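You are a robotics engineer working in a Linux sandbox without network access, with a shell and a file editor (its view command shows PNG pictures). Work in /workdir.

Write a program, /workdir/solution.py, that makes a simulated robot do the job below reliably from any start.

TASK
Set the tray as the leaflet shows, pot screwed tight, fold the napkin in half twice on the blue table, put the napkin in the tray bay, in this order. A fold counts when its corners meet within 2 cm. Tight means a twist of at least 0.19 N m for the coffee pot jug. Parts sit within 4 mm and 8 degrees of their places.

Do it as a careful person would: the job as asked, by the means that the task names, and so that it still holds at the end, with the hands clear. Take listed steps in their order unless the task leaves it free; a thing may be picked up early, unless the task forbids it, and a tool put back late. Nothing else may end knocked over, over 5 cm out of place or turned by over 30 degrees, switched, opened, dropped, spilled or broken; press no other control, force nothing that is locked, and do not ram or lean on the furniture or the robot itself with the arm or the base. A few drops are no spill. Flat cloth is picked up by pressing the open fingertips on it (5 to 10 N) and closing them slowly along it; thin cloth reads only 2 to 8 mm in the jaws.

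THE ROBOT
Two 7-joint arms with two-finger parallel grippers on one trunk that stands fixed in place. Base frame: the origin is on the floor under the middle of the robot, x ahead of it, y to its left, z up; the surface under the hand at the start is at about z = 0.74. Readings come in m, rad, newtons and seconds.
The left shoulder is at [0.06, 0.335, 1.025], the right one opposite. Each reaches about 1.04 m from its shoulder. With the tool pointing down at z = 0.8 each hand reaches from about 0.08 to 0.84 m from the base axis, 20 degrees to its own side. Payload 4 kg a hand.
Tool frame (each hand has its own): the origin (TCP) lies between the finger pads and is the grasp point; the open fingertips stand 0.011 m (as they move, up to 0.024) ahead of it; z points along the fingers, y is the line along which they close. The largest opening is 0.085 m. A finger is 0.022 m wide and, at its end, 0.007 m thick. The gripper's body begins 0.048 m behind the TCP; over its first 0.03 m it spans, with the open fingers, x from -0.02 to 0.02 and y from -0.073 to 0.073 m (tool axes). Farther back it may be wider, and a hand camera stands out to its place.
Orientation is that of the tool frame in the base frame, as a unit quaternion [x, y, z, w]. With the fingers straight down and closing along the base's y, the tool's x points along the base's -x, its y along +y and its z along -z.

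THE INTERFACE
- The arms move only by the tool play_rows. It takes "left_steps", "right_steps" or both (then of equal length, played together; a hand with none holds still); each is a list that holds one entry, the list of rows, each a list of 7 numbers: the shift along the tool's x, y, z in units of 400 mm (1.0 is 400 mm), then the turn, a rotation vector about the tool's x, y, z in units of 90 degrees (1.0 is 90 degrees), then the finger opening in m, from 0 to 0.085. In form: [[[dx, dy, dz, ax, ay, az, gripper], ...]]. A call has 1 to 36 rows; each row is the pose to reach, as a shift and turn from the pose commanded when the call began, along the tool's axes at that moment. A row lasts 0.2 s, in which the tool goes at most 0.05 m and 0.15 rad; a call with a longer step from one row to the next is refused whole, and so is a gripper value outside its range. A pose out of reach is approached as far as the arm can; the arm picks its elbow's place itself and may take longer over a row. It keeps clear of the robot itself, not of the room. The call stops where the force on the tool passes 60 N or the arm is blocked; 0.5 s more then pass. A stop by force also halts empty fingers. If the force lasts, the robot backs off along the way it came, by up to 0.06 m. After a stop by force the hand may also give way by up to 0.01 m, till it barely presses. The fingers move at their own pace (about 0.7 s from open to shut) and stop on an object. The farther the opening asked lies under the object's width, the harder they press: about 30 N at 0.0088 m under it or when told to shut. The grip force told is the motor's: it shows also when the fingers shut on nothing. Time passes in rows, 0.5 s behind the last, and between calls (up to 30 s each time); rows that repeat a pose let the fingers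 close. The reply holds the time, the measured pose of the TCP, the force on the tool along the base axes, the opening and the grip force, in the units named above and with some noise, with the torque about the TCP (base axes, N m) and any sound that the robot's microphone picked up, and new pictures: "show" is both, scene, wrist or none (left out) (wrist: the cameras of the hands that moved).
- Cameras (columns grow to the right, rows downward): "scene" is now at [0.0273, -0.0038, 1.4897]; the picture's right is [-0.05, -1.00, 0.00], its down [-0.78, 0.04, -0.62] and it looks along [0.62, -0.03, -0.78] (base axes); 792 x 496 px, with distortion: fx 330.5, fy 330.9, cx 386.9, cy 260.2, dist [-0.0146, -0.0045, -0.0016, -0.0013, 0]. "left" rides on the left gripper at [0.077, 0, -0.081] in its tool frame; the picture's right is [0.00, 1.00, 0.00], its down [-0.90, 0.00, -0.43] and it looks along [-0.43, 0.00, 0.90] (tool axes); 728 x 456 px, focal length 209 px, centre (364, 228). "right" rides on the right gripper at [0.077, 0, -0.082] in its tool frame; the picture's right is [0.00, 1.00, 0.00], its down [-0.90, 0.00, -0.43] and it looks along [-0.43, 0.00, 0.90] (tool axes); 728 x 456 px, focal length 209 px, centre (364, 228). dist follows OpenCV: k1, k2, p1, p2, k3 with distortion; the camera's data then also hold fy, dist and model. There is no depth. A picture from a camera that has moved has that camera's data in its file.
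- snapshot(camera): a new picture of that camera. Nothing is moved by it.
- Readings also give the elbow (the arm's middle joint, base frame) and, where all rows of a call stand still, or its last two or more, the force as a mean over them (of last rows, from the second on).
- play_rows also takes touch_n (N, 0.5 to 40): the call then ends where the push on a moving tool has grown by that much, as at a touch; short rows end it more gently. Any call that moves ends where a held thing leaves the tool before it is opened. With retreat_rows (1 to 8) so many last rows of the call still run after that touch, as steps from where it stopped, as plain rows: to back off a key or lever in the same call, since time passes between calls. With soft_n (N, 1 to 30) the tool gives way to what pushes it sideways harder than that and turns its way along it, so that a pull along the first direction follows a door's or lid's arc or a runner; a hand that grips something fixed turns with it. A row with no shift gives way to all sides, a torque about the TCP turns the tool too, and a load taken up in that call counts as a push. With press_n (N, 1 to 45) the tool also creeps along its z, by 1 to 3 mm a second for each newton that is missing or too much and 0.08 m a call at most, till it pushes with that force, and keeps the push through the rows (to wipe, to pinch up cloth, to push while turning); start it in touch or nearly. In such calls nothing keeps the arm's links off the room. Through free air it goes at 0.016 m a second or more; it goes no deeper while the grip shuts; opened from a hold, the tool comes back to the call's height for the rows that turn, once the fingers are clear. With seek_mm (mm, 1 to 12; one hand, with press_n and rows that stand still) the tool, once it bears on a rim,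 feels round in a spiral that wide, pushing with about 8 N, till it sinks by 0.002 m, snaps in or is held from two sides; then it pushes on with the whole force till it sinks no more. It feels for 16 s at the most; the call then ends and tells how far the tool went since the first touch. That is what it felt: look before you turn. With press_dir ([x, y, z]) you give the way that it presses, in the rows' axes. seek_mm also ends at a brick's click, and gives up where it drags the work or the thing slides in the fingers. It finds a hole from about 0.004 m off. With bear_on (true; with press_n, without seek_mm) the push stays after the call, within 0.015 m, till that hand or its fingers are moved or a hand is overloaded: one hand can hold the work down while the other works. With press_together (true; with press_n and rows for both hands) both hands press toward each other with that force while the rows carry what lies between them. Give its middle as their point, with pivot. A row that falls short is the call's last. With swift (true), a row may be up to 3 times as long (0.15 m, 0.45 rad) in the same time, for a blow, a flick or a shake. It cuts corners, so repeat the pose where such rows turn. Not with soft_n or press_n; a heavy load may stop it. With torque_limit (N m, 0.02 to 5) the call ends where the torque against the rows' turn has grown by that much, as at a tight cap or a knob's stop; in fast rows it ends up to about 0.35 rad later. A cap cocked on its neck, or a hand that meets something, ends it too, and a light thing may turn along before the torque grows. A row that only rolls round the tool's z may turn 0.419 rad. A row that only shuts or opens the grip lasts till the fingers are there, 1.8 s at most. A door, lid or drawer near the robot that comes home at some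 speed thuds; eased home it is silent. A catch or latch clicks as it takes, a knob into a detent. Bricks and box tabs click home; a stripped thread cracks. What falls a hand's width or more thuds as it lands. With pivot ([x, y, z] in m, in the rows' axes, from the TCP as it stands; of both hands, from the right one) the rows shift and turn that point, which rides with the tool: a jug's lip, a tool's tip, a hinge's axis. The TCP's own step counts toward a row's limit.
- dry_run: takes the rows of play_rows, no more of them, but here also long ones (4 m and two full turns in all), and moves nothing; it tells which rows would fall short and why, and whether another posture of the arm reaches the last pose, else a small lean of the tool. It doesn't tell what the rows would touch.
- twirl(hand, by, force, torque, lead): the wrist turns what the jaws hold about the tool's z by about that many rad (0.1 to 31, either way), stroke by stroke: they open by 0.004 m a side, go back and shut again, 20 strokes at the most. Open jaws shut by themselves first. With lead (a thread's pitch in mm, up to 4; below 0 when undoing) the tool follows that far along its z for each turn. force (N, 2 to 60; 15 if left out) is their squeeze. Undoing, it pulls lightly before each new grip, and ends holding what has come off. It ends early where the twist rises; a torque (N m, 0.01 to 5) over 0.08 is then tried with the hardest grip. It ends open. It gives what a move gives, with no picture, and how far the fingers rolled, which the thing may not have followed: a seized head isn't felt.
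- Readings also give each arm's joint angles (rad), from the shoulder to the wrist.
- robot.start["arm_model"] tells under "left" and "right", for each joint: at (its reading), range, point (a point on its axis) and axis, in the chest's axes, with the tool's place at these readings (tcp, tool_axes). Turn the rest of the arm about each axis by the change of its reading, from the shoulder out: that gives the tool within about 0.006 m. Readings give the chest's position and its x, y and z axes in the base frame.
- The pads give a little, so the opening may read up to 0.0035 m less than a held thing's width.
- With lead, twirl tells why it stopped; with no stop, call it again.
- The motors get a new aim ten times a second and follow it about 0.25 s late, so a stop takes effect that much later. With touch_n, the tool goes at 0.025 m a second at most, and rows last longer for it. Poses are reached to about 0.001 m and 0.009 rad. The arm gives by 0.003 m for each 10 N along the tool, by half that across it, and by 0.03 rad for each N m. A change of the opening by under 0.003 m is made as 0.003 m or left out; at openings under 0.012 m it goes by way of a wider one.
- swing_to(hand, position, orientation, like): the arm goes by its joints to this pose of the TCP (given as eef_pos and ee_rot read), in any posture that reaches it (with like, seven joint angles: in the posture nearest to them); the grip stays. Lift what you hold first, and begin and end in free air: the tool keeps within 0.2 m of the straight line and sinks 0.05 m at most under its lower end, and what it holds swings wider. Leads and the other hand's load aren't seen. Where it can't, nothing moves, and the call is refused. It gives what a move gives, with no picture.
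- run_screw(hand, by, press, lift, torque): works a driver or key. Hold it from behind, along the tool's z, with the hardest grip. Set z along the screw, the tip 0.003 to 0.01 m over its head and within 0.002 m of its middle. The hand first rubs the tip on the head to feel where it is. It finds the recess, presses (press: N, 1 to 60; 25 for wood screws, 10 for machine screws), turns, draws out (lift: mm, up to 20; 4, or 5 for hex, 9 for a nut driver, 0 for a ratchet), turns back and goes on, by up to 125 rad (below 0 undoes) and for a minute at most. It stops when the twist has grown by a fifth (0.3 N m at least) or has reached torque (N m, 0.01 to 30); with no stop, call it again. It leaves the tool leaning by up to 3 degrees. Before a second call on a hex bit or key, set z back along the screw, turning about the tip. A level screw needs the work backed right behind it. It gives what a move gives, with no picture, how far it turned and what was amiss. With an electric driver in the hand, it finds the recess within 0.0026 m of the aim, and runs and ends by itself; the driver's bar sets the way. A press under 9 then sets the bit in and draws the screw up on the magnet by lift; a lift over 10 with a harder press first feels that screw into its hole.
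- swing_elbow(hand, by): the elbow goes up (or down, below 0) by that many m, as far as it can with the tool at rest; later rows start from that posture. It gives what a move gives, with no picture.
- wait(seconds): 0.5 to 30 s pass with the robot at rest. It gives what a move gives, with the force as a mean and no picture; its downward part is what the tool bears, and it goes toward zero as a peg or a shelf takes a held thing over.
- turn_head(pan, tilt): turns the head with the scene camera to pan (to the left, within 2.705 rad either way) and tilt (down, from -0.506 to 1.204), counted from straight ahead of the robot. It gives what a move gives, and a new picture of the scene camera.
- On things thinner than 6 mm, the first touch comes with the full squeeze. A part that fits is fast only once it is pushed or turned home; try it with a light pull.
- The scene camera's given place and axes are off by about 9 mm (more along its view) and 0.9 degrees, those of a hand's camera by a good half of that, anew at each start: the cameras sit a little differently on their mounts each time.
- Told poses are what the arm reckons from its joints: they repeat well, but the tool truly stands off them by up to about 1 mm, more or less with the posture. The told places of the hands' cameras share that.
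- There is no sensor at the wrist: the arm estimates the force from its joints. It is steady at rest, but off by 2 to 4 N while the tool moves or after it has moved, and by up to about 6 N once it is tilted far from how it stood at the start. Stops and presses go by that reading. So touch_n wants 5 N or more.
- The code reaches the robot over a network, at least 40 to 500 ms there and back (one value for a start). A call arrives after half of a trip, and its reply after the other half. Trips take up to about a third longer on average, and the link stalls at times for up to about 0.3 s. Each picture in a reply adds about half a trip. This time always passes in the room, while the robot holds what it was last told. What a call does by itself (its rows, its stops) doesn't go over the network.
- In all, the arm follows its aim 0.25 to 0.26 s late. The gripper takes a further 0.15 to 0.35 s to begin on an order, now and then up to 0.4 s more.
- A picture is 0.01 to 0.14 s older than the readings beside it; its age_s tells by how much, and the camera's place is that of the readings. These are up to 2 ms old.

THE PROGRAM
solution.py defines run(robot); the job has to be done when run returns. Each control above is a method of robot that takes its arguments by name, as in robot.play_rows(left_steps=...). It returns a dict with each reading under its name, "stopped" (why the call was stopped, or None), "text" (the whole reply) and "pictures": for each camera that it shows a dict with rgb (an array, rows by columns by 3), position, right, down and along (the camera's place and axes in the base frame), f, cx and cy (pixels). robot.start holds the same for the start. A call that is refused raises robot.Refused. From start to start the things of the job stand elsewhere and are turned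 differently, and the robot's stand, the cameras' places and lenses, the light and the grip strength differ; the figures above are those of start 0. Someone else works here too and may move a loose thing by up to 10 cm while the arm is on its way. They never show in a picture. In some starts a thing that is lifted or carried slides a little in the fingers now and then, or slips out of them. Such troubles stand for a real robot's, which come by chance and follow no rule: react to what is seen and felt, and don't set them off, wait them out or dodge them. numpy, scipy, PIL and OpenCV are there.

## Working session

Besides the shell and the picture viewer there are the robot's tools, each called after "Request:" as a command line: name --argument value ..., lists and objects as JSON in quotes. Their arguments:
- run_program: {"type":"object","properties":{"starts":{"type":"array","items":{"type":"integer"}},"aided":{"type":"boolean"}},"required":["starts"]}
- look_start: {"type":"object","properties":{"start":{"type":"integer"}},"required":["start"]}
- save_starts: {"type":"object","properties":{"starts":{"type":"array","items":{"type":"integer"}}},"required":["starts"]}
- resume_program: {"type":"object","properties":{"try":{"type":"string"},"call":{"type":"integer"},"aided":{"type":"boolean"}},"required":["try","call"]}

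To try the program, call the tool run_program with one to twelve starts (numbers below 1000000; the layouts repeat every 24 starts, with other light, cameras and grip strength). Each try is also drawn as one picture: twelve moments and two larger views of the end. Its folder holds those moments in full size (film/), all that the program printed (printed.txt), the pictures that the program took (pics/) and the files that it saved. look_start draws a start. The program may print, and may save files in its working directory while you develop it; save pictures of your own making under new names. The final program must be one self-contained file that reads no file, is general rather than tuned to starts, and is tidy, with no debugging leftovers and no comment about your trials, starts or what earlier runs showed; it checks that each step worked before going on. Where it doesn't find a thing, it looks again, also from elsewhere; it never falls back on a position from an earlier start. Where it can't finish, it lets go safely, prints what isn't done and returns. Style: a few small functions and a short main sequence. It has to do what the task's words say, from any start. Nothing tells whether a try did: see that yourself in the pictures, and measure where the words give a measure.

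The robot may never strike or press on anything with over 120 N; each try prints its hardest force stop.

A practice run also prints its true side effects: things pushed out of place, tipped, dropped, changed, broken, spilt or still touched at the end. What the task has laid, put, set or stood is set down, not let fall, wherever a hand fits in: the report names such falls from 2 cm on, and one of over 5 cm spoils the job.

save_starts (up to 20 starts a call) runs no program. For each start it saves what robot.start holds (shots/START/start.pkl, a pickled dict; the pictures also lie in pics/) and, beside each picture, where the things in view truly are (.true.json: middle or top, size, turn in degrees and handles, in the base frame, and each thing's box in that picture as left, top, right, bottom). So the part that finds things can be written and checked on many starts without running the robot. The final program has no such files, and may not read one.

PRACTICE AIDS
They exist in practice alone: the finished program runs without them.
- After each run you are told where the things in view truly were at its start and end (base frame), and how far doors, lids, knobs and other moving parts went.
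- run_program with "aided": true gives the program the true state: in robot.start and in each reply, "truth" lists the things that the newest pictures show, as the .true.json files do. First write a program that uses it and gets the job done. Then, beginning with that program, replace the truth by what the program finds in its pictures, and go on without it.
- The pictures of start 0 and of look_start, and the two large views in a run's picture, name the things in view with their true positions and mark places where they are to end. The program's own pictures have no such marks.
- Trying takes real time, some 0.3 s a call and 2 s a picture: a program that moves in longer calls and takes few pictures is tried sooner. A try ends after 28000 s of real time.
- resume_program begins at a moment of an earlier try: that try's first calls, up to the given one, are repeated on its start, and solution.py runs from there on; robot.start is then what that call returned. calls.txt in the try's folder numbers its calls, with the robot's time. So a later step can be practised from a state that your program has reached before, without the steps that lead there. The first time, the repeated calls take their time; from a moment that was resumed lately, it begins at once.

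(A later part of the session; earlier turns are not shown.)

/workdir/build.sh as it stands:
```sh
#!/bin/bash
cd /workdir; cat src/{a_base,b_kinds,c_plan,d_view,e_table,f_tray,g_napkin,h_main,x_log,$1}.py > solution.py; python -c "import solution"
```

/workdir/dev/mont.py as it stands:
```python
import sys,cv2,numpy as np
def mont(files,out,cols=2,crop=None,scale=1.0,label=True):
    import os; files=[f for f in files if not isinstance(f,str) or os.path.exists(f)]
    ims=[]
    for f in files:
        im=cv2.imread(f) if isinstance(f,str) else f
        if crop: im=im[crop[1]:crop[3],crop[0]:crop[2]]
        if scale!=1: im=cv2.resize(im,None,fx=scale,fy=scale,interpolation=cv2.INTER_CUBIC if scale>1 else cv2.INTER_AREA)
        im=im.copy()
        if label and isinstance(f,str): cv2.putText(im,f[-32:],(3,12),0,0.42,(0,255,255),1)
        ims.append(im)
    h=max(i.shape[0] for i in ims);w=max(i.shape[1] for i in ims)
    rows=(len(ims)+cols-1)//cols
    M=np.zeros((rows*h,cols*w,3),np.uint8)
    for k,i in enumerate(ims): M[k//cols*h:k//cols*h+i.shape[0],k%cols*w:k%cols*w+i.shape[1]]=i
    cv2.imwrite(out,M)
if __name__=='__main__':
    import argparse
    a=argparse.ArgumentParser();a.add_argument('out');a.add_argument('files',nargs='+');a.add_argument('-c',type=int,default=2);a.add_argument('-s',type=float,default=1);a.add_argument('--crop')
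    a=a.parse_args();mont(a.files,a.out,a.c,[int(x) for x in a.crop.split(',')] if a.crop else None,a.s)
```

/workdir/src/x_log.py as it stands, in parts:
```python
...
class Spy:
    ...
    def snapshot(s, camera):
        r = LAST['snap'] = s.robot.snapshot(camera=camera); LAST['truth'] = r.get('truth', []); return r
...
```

View /workdir/v/m.png

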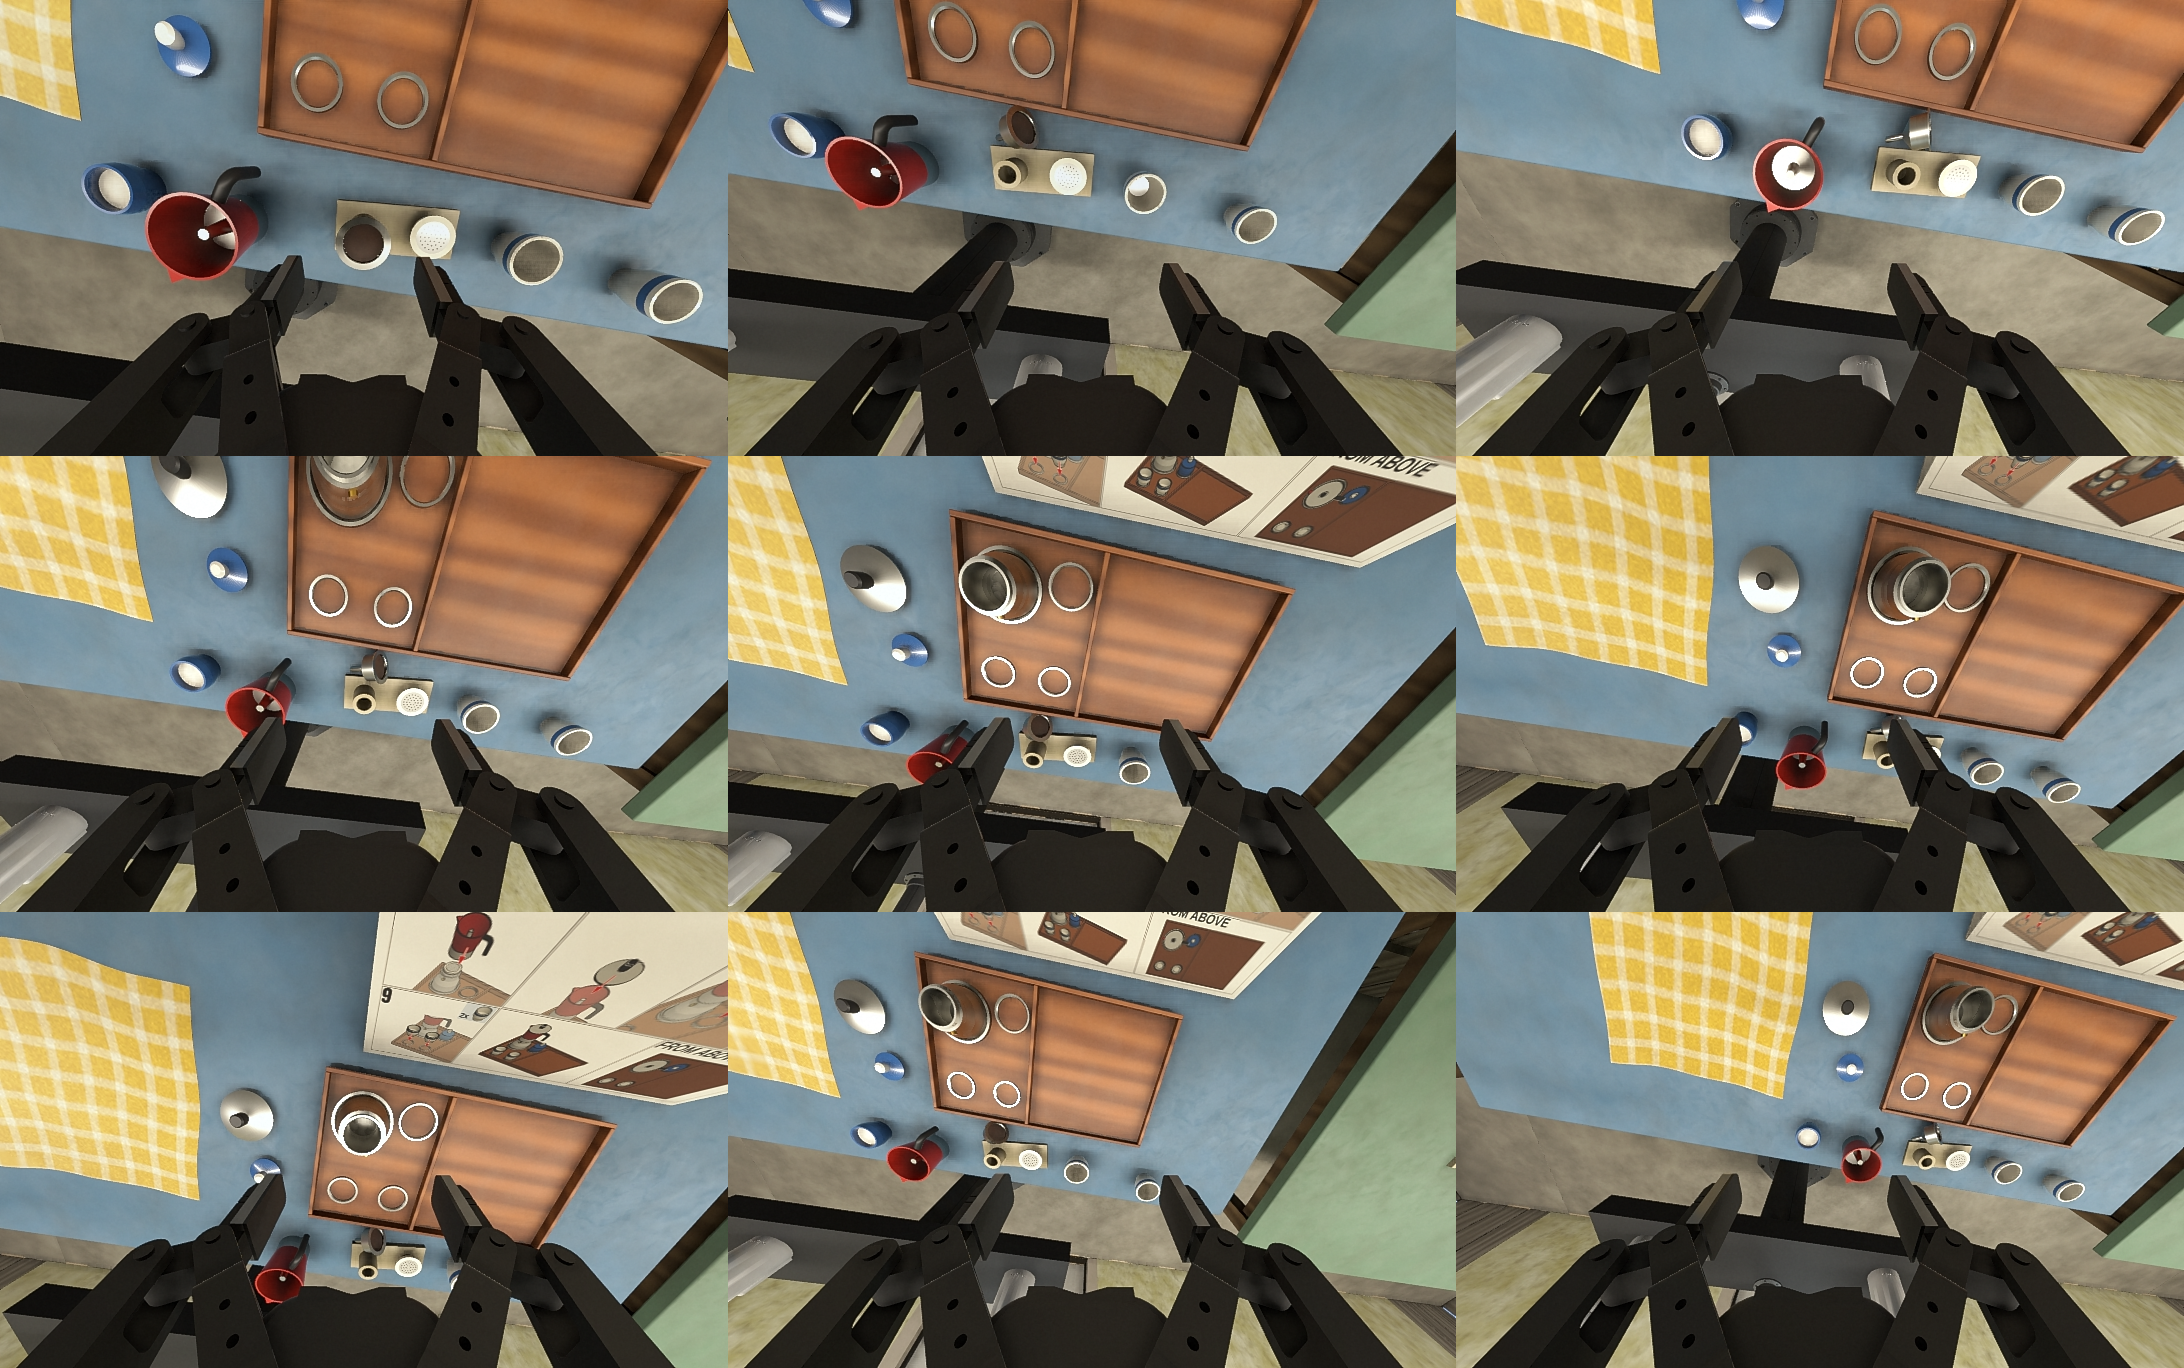

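```bash
cd /workdir; cp solution.py release_052.py; cat src/x_log.py src/y_full.py src/y_slip.py; ./build.sh y_full
```

```text
import json
TRUE = dict(zip([k.name for k in KINDS], ['coffee pot boiler', 'coffee funnel', 'filter gasket', 'coffee pot jug', 'coffee pot lid', 'blue sugar bowl', 'sugar bowl lid', 'demitasse']))
REC, LAST = [], {'truth': []}
def fmt(x):
    if isinstance(x, np.ndarray): return '[' + ' '.join(f'{v:.4g}' for v in (np.round(x * 1e3, 1) if abs(x).max() < 0.03 else np.round(x, 3)).ravel()) + ']'
    return f'{round(x, 4):.4g}' if isinstance(x, float) else str(x)
def log(*a): open('log.txt', 'a').write(f"{LAST['r']['time']:.0f} " + ' '.join(map(fmt, a)) + '\n')
_move, _read, _view = move, Arm.read, View.__init__
def move(paths, **kw):
    ok = _move(paths, **kw)
    if not ok and ('touch_n' not in kw or not LAST['r']['stopped']): log('NOT OK', *[x for a, p in paths.items() for x in (a.name, a.p - p[-1][0], np.round(LAST['r'][a.name + '_joint angles'], 2))], LAST['r']['stopped'])
    return ok
def read(s, r): LAST['r'] = r; return _read(s, r)
class Spy:
    def __init__(s, robot): s.robot = robot
    def __getattr__(s, n): return getattr(s.robot, n)
    def snapshot(s, camera):
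        r = LAST['snap'] = s.robot.snapshot(camera=camera); LAST['truth'] = r.get('truth', []); return r
def view(s, arm):
    _view(s, arm); import sys
    REC.append(dict(tag=sys._getframe(1).f_code.co_name, t=LAST['r']['time'], cam=arm.name, position=list(map(float, s.told_eye)), p=arm.p.tolist(), R=arm.R.tolist(), w=arm.width, truth=LAST['truth'], cal=[arm.shift.tolist(), arm.twist.tolist()]))
    json.dump(REC, open('rec.json', 'w'))
Arm.read, View.__init__ = read, view
def tfoot(t):
    p = level(t['centre'], t['centre'][2] - t['size'][2] / 2)
    return p - 0.010 * toward(np.radians(t['yaw'])) if 'jug' in t['name'] else p
def compare(name):
    f = getattr(Table, name)
    def g(s, arm, part, *a):
        r = f(s, arm, part, *a); c = [t for t in LAST['truth'] if t['name'] == TRUE[part.kind.name]]
        if c:
            t = min(c, key=lambda t: norm(tfoot(t) - part.foot)); h = part.kind.height / 2 * UP
            tr = [u for u in LAST['truth'] if u['name'] == 'coffee tray']
            log('    ERR', name, part.kind.name, part.foot + turn(part.tilt) @ h - h - tfoot(t), 'tilt', round(np.degrees(norm(part.tilt))), t['tilt'], 'true-tray', np.round((tfoot(t) - level(tr[0]['centre'], TRAY_FLOOR)) * 1e3, 1) if tr else '', 'tray', s.tray - level(tr[0]['centre'], TRAY_FLOOR) if tr else '',
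                *(['handle', round(np.degrees(wrap(part.handle))), t['yaw']] if part.handle is not None else []))
        return r
    setattr(Table, name, g)
for _n in ('find', 'find_held', 'search'): compare(_n)
def mm(x): return '[' + ' '.join(str(int(round(v * 1e3))) for v in np.ravel(x)) + ']'
def check(tag, K, ref=None):
    t = [t for t in LAST['truth'] if t['name'] == 'napkin']
    sides = mm(norm(K - np.roll(K, -1, 0)))
    if not t: return log(tag, 'sides', sides)
    C = np.array(t[0]['own_corners']); S = int(1e3 * max(norm(a - b) for a in C for b in C)); xe = LAST['edge']
    if tag in ('flat', 'hover'): log(tag, 'c', mm(K.mean(0)[:2]), 'sides', sides, 'err', mm([(k - C[norm(C - k).argmin()])[:2] for k in K]), 'top', t[0]['top_z'])
    if tag == 'strip':
        C = C[np.argsort(C[:, 1])]; a, b = C[:2][np.argsort(C[:2, 2])], C[2:][np.argsort(C[2:, 2])]
        s = f"strip top-low R{mm(a[1] - a[0])} L{mm(b[1] - b[0])} over{mm(xe - C[:, 0])} z{mm(C[:, 2] - TABLE)} seen-mean R{mm((K[2] - a.mean(0))[:2])} L{mm((K[1] - b.mean(0))[:2])} sides{sides}"; log(s); LAST['g'] = f"g{mm(a[1] - a[0])}{mm(b[1] - b[0])}"; LAST['C'] = C
        LAST['order'] = [int(norm(np.array(t[0]['own_corners']) - c).argmin()) for c in (*a, *b[::-1])]
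    if tag in ('square', 'bay', 'pushed'):
        C = C[LAST['order']]; D = C - C.mean(0)
        log(f"{tag} S={S} x{mm(D[:, 0])} y{mm(D[:, 1])} z{mm(C[:, 2] - TABLE)} over{mm(xe - C[:, 0].mean())} seen-mean{mm((K[2] - C.mean(0))[:2])} sides{sides} top {t[0]['top_z']}", mm((K - ref)[:, :2]) if ref is not None else '')
        print(tag, S, LAST['g'] if tag == 'square' else '', end=' | ')
def dice(robot): return np.random.default_rng(int(robot.start['pictures']['scene']['f'] * 1000))
_run, _take = run, Table.take_stock
def take(s, views):
    r = _take(s, views); LAST['edge'] = getattr(s, 'edge', 0); log('stock', r, LAST['edge'] - s.tray[0] + 0.265); return r
Table.take_stock = take
def run(robot): _run(Spy(robot))
_move2, _put = move, put_down
DROP = {}
def move(paths, **kw):
    if 'share' in DROP and len(paths) == 1:
        (arm, poses), = paths.items(); share = DROP.pop('share'); k = max(1, int(share * len(poses)))
        poses = poses[:k] + [(p, R, min(OPEN, g + 0.03)) for p, R, g in (poses[k:] + poses[-1:] * 3)[:3]]
        _move2({arm: poses}, **kw); log('DROPPED'); return False
    return _move2(paths, **kw)
def put_down(arm, table, part, seat, R):
    if id(part) not in DROP and DROP['rng'].random() < ODDS[part.kind.name]: DROP['share'] = DROP['rng'].uniform(0.1, 0.8); print('D', end='')
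    DROP[id(part)] = 1
    return _put(arm, table, part, seat, R)
ODDS = {'boiler': 0.6, 'funnel': 0.8, 'gasket': 1, 'jug': 0.8, 'pot lid': 1, 'sugar bowl': 1, 'bowl lid': 1, 'cup': 1}
_search, _set = Table.search, set_part
def search(s, arm, part):
    try: _search(s, arm, part)
    finally:
        c = [t for r in REC[-3:] for t in r['truth'] if t['name'] == TRUE[part.kind.name]]
        if c: print(f"({round(np.degrees(norm(part.tilt)))}/{min(c, key=lambda t: norm(tfoot(t) - part.foot))['tilt']})", end='')
Table.search = search
def set_part(arm, table, part, seat):
    print(part.kind.name, end=' ')
    try: _set(arm, table, part, seat); print(' ok', end='|')
    except Failed as e:
        print(' FAIL', str(e)[-22:], end='|'); log('FAILED', e); give_up(arm); arm.unwind()
        if part.kind.name in ('boiler', 'jug', 'sugar bowl'): raise
def screw_jug(arm, table, jug, boiler): pass
def run(robot):
    DROP['rng'] = dice(robot); robot = Spy(robot); left, right = Arm(robot, 'left'), Arm(robot, 'right')
    table = Table(left, right)
    try: set_pot(right, table)
    except Failed as e: pass
    _, bowl, lid, cup, other = table.parts[4:]
    try: set_part(right, table, bowl, lambda: table.ring(1)); set_part(right, table, lid, lambda: bowl.foot + 0.029 * UP)
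    except Failed as e: pass
    set_part(right, table, cup, lambda: table.ring(2)); set_part(right, table, other, lambda: table.ring(3))
def screw_jug(arm, table, jug, boiler): stroke(arm, jug, -0.3); stroke(arm, jug, -0.3, press=18)
```

Request:
run_program --starts '[2026]' --aided true

```text
start 2026: the program ran to its end; ended at 645 s after 308 calls; force stops 0; side effects: none; picture: runs/053_start2026/film.png
truly, at the start (base frame, m): coffee pot boiler middle [0.891, -0.11, 0.772], turned -92.0 degrees; coffee funnel middle [0.482, -0.268, 0.779], turned -85.0 degrees; filter gasket middle [0.488, -0.338, 0.762], turned -85.0 degrees; coffee pot lid middle [0.698, -0.054, 0.757], turned -78.0 degrees; demitasse middle [0.488, -0.432, 0.762], turned -109.0 degrees; demitasse middle [0.472, -0.583, 0.762], turned 137.0 degrees; blue sugar bowl middle [0.481, -0.033, 0.758], turned -105.0 degrees; sugar bowl lid middle [0.615, -0.082, 0.755], turned -90.0 degrees; coffee pot jug middle [0.473, -0.139, 0.775], turned -22.0 degrees; napkin middle [0.696, 0.169, 0.74], its own corners [[0.542, 0.329, 0.741], [0.537, 0.027, 0.741], [0.84, 0.015, 0.741], [0.846, 0.317, 0.742]], 100% lying open; blue table top [0.765, -0.1, 0.74], turned -90.0 degrees; tray bay top [0.67, -0.432, 0.745], turned -90.0 degrees; funnel rest middle [0.485, -0.303, 0.759], turned -85.0 degrees; coffee tray middle [0.67, -0.35, 0.75], turned -90.0 degrees
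truly, at the end (base frame, m): coffee pot boiler middle [0.724, -0.212, 0.778], turned -129.0 degrees; coffee pot lid middle [0.724, -0.212, 0.884], turned 179.0 degrees; demitasse middle [0.609, -0.201, 0.768], turned -89.0 degrees; demitasse middle [0.609, -0.28, 0.768], turned 171.0 degrees; blue sugar bowl middle [0.736, -0.287, 0.764], turned -75.0 degrees; sugar bowl lid middle [0.737, -0.287, 0.79], turned -49.0 degrees; coffee pot jug middle [0.724, -0.222, 0.838], turned -90.0 degrees; napkin middle [0.661, -0.445, 0.755], its own corners [[0.594, -0.513, 0.75], [0.591, -0.514, 0.748], [0.596, -0.51, 0.747], [0.6, -0.514, 0.755]], 22% lying open; blue table top [0.765, -0.1, 0.74], turned -90.0 degrees; tray bay top [0.67, -0.431, 0.745], turned -90.0 degrees; coffee tray middle [0.671, -0.349, 0.75], turned -90.0 degrees; funnel rest middle [0.485, -0.303, 0.759], turned -85.0 degrees; coffee tray leaflet middle [0.912, -0.403, 0.873], turned -88.0 degrees
square 19 g[-4 6 5][-6 7 2] | bay 11  |
```

```bash
cd /workdir; grep -n -A40 'off boiler' runs/053_start2026/log.txt | cut -c1-220 | head -60; sed -n 30,60p runs/053_start2026/calls.txt
```

```text
20:62 off boiler [0.2 -0.3 1.5]
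21-67   fit funnel 0.4724
22-67     ERR find funnel [-0.5 0.2 -0] tilt 0 0 true-tray [-188 82 9] tray [-1.1 1.2 0]
23-72 grip funnel lean 0.2 h 0.1745 0.1745 w -0.0001 True
24-75 NOT OK right [-0.104 -0.024 -0.042] [-0.18 0.77 -0.59 1.59 0.62 0.76 -0.48] stopped in row 12 (right hand): the held thing left the tool; the commanded pose is now the measured one
25-85   search funnel 0.2947 [0.607 -0.271 0.766 -1.968 -0.328 0]
26-106   search funnel 0.3069 [0.607 -0.268 0.768 1.113 0.151 0]
27-106     ERR search funnel [0.1 0.4 2.6] tilt 64 64 true-tray [-65 92 -10] tray [-1.1 1.2 0]
28-106 off funnel [-0.12 -0.025 -0.012]
29-146 grip funnel lean 0.5232 h -1.396 0.1745 w -0.001 True
30-150   held funnel 0.574 [0 0 0]
31-150     ERR find_held funnel [-0.7 1.1 -0.4] tilt 0 1 true-tray [54 139 77] tray [-0.7 1.1 0]
32-156 down funnel high 0.0038 F [-1.7 -0.5 0.2] True
33-158   fit funnel 0.4787
34-158     ERR find funnel [-0.2 0.4 1.1] tilt 0 0 true-tray [52 138 17] tray [-0.7 1.1 0]
35-158 off funnel [0.2 -0.6 0.1]
36-163   fit gasket 0.477
37-163     ERR find gasket [-0.3 0.5 0] tilt 0 0 true-tray [-182 12 13.5] tray [-0.7 1.1 0]
38-168 grip gasket lean 0.2 h -0.6981 0.1745 w -0.0023 True
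39-173   held gasket 0.3123 [0 0 0]
40-173     ERR find_held gasket [0.1 0.2 0.4] tilt 0 3 true-tray [52 140 82.5] tray [0 1.1 0]
41-177 down gasket high 0.0016 F [0.1 0.3 1.3] True
42-179   fit gasket 0.3831
43-179     ERR find gasket [0.1 0.5 0.4] tilt 0 0 true-tray [51 139 63.5] tray [0 1.1 0]
44-179 off gasket [-0.5 0.5 0.4]
45-184   fit jug 0.434
46-184   handle 0.5564 -23.32 -22.49 [-22.0]
47-184     ERR find jug [0.2 0.3 0] tilt 0 0 true-tray [-206.3 214.7 -5.5] tray [0 1.1 0] handle -22 -22
48-189 grip jug lean 0.2 h 0.3491 0.1745 w -0.0017 True
49-194   held jug 0.417 [0 0 0]
50-194     ERR find_held jug [-0.2 0.1 -0.3] tilt 0 0 true-tray [51.5 140.3 81.5] tray [-0.1 0.6 0] handle -32 -32
51-199 down jug high 0.0006 F [-0.3 -1.1 0.4] True
52-201   fit jug 0.3952
53-201   handle 0.4554 -32.26 -32.59 [-32.0]
54-201     ERR find jug [-0.4 0.3 -0.1] tilt 0 0 true-tray [52.5 138.3 62.5] tray [-0.1 0.6 0] handle -33 -32
55-201 off jug [0.5 -0.4 0.4]
56-208 stroke 0 0.3074 1.322 w 0.0716 F [-0.4 -2.9 2.7] T [0.15 0.04 -0.16] -0.15 rise -0.0005
57-222 stroke 0 1.385 2.398 w 0.0725 F [-1.4 -2.1 0.8] T [-0.09 0.02 0.02] 0.11 rise 0.0002
58-237 stroke 0 1.385 2.4 w 0.0725 F [1.2 -3 0.6] T [0.06 0.33 -0.01] 0.14 rise -0.0005
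59-248 stroke 0 0.4543 1.466 w 0.0716 F [-0.9 -2 0.9] T [-0.08 -0.13 -0.12] 0.15 rise 0.0003
60-262 stroke 0 1.385 2.395 w 0.0725 F [0.9 -2.7 0.8] T [-0.12 -0.04 -0.01] 0.18 rise -0.0001
30 62.5 s play_rows
31 62.7 s snapshot
32 66.8 s play_rows
33 67.0 s snapshot
34 68.4 s play_rows
35 69.9 s play_rows
36 71.9 s play_rows
37 74.8 s play_rows
38 76.6 s play_rows
39 78.9 s play_rows
40 79.1 s snapshot
41 82.1 s play_rows
42 82.3 s snapshot
43 84.9 s play_rows
44 85.1 s snapshot
45 98.0 s play_rows
46 98.1 s snapshot
47 102.6 s play_rows
48 102.8 s snapshot
49 106.2 s play_rows
50 106.4 s snapshot
51 141.3 s play_rows
52 142.6 s play_rows
53 144.0 s play_rows
54 146.1 s play_rows
55 150.5 s play_rows
56 150.7 s snapshot
57 151.8 s play_rows
58 154.7 s play_rows
59 156.3 s play_rows
60 158.2 s play_rows
```

```bash
cd /workdir; cat > solution.py <<'E'
def run(robot):
    print(robot.start['text'][:900])
    r = robot.snapshot(camera='right')
    print([t for t in r.get('truth', []) if 'funnel' in t['name']])
    robot.snapshot(camera='scene')
E
```

```text
(no output)
```

Request:
resume_program --try "052_start2026" --call 49 --aided true

```text
start 2026: the program ran to its end; ended at 107 s after 2 calls; force stops 0; side effects: none; picture: runs/054_start2026/film.png
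truly, at the start (base frame, m): coffee pot boiler middle [0.891, -0.11, 0.772], turned -92.0 degrees; coffee funnel middle [0.482, -0.268, 0.779], turned -85.0 degrees; filter gasket middle [0.488, -0.338, 0.762], turned -85.0 degrees; coffee pot lid middle [0.698, -0.054, 0.757], turned -78.0 degrees; demitasse middle [0.488, -0.432, 0.762], turned -109.0 degrees; demitasse middle [0.472, -0.583, 0.762], turned 137.0 degrees; blue sugar bowl middle [0.481, -0.033, 0.758], turned -105.0 degrees; sugar bowl lid middle [0.615, -0.082, 0.755], turned -90.0 degrees; coffee pot jug middle [0.473, -0.139, 0.775], turned -22.0 degrees; napkin middle [0.696, 0.169, 0.74], its own corners [[0.542, 0.329, 0.741], [0.537, 0.027, 0.741], [0.84, 0.015, 0.741], [0.846, 0.317, 0.742]], 100% lying open; blue table top [0.765, -0.1, 0.74], turned -90.0 degrees; tray bay top [0.67, -0.432, 0.745], turned -90.0 degrees; funnel rest middle [0.485, -0.303, 0.759], turned -85.0 degrees; coffee tray middle [0.67, -0.35, 0.75], turned -90.0 degrees
truly, at the end (base frame, m): coffee pot boiler middle [0.722, -0.213, 0.778], turned -71.0 degrees; coffee funnel middle [0.521, -0.257, 0.754], turned -67.0 degrees; filter gasket middle [0.487, -0.337, 0.762], turned -83.0 degrees; coffee pot lid middle [0.698, -0.054, 0.757], turned -78.0 degrees; demitasse middle [0.488, -0.432, 0.762], turned -109.0 degrees; demitasse middle [0.472, -0.583, 0.762], turned 137.0 degrees; blue sugar bowl middle [0.481, -0.033, 0.758], turned -105.0 degrees; sugar bowl lid middle [0.615, -0.082, 0.755], turned -90.0 degrees; coffee pot jug middle [0.473, -0.139, 0.775], turned -22.0 degrees; napkin middle [0.696, 0.169, 0.74], its own corners [[0.542, 0.329, 0.741], [0.537, 0.027, 0.741], [0.84, 0.015, 0.741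], [0.846, 0.317, 0.742]], 100% lying open; blue table top [0.765, -0.1, 0.74], turned -90.0 degrees; tray bay top [0.67, -0.432, 0.745], turned -90.0 degrees; coffee tray middle [0.669, -0.35, 0.75], turned -90.0 degrees; funnel rest middle [0.483, -0.303, 0.759], turned -83.0 degrees; coffee tray leaflet middle [0.912, -0.403, 0.873], turned -88.0 degrees
time: 106.1
left_eef_pos: [0.4201, 0.5503, 0.9991]
left_ee_rot: [0.987, 0.151, 0.05, -0.009]
left_wrist_force: [-0.5, -1.5, 0.2]
left_torque: [0.11, 0.08, 0.22]
left_gripper_width: 0.0853
left_grip_force: 0.1
left_joint angles: [-0.939, 0.286, -0.476, 1.721, 0.129, 1.068, 0.127]
left_elbow: [0.1238, 0.4269, 1.429]
right_eef_pos: [0.7079, -0.2142, 0.8849]
right_ee_rot: [0.92, 0.08, 0.381, -0.035]
right_wrist_force: [-2.1, 0.4, -2.7]
right_torque: [-0.01, -0.44, -0.07]
right_gripper_width: 0.0412
right_grip_force: 0.1
right_joint angles: [0.435, 0.674, 0.384, 1.873, 0.869, -0.265, -0.99]
right_elbow: [0.3018, -0.2241, 1.3523]
right joints allow a turn about the tool's z of: [5.76, -5.76]
chest position: [-0.0001, -0.0, 1.0249]
chest axes: [[1.0, 0.0, 0.0], [0.0, 1.0, 0.0], [0.0, 0.0, 1.0]]
head pan, tilt: [-0.105, 0.869]
[{'name': 'coffee funnel', 'centre': [0.521, -0.257, 0.754], 'size': [0.046, 0.046, 0.049], 'yaw': -67.0, 'tilt': 63, 'foot_top_z': [0.719, 0.789]}, {'name': 'funnel rest', 'centre': [0.483, -0.303, 0.759], 'size': [0.13, 0.056, 0.039], 'yaw': -83.0, 'tilt': 0, 'foot_top_z': [0.74, 0.779]}]
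```

Request:
resume_program --try "052_start2026" --call 48 --aided true

```text
start 2026: the program ran to its end; ended at 102 s after 2 calls; force stops 0; side effects: cafe tray is still touched; picture: runs/055_start2026/film.png
truly, at the start (base frame, m): coffee pot boiler middle [0.891, -0.11, 0.772], turned -92.0 degrees; coffee funnel middle [0.482, -0.268, 0.779], turned -85.0 degrees; filter gasket middle [0.488, -0.338, 0.762], turned -85.0 degrees; coffee pot lid middle [0.698, -0.054, 0.757], turned -78.0 degrees; demitasse middle [0.488, -0.432, 0.762], turned -109.0 degrees; demitasse middle [0.472, -0.583, 0.762], turned 137.0 degrees; blue sugar bowl middle [0.481, -0.033, 0.758], turned -105.0 degrees; sugar bowl lid middle [0.615, -0.082, 0.755], turned -90.0 degrees; coffee pot jug middle [0.473, -0.139, 0.775], turned -22.0 degrees; napkin middle [0.696, 0.169, 0.74], its own corners [[0.542, 0.329, 0.741], [0.537, 0.027, 0.741], [0.84, 0.015, 0.741], [0.846, 0.317, 0.742]], 100% lying open; blue table top [0.765, -0.1, 0.74], turned -90.0 degrees; tray bay top [0.67, -0.432, 0.745], turned -90.0 degrees; funnel rest middle [0.485, -0.303, 0.759], turned -85.0 degrees; coffee tray middle [0.67, -0.35, 0.75], turned -90.0 degrees
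truly, at the end (base frame, m): coffee pot boiler middle [0.722, -0.213, 0.778], turned -71.0 degrees; coffee funnel middle [0.522, -0.257, 0.754], turned -67.0 degrees; filter gasket middle [0.487, -0.337, 0.762], turned -83.0 degrees; coffee pot lid middle [0.698, -0.054, 0.757], turned -78.0 degrees; demitasse middle [0.488, -0.432, 0.762], turned -109.0 degrees; demitasse middle [0.472, -0.583, 0.762], turned 137.0 degrees; blue sugar bowl middle [0.481, -0.033, 0.758], turned -105.0 degrees; sugar bowl lid middle [0.615, -0.082, 0.755], turned -90.0 degrees; coffee pot jug middle [0.473, -0.139, 0.775], turned -22.0 degrees; napkin middle [0.696, 0.169, 0.74], its own corners [[0.542, 0.329, 0.741], [0.537, 0.027, 0.741], [0.84, 0.015, 0.741], [0.846, 0.317, 0.742]], 100% lying open; blue table top [0.765, -0.1, 0.74], turned -90.0 degrees; tray bay top [0.67, -0.432, 0.745], turned -90.0 degrees; funnel rest middle [0.483, -0.303, 0.759], turned -83.0 degrees; coffee tray middle [0.67, -0.35, 0.75], turned -90.0 degrees; coffee tray leaflet middle [0.912, -0.403, 0.873], turned -88.0 degrees
time: 101.3
left_eef_pos: [0.4202, 0.5503, 0.9989]
left_ee_rot: [0.987, 0.151, 0.05, -0.008]
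left_wrist_force: [0.1, -2.3, -0.5]
left_mean force: [0.13, -2.29, -0.5]
left_torque: [0.26, 0.28, 0.08]
left_gripper_width: 0.0853
left_grip_force: 0.0
left_joint angles: [-0.939, 0.286, -0.476, 1.721, 0.129, 1.068, 0.127]
left_elbow: [0.1239, 0.4281, 1.4291]
right_eef_pos: [0.5421, -0.2867, 0.7835]
right_ee_rot: [0.818, -0.556, -0.139, -0.056]
right_wrist_force: [3.3, 0.6, 3.5]
right_mean force: [2.05, -0.39, 3.2]
right_torque: [0.08, -0.17, -0.08]
right_gripper_width: 0.0415
right_grip_force: 2.6
right_joint angles: [-0.295, 0.894, -0.403, 1.513, 0.079, 0.953, -1.241]
right_elbow: [0.3711, -0.43, 1.291]
right joints allow a turn about the tool's z of: [2.618, -5.061]
chest position: [-0.0001, -0.0, 1.0249]
chest axes: [[1.0, 0.0, 0.0], [0.0, 1.0, 0.0], [0.0, 0.0, 1.0]]
head pan, tilt: [-0.105,
[{'name': 'coffee funnel', 'centre': [0.522, -0.257, 0.754], 'size': [0.046, 0.046, 0.049], 'yaw': -67.0, 'tilt': 63, 'foot_top_z': [0.719, 0.789]}, {'name': 'funnel rest', 'centre': [0.483, -0.303, 0.759], 'size': [0.13, 0.056, 0.039], 'yaw': -83.0, 'tilt': 0, 'foot_top_z': [0.74, 0.779]}]
```

```bash
cd /workdir; ls runs/055_start2026/pics runs/055_start2026/film; rm -f v/m.png; python dev/mont.py v/m.png $(ls runs/055_start2026/pics/*right.png | tail -1) -c 1 -s 2
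```

```text
runs/055_start2026/film:
00_0s.png
01_8s.png
02_16s.png
03_29s.png
04_47s.png
05_55s.png
06_62s.png
07_69s.png
08_74s.png
09_97s.png
10_102s.png
11_102s.png

runs/055_start2026/pics:
061_right.json
061_right.png
062_scene.json
062_scene.png
```

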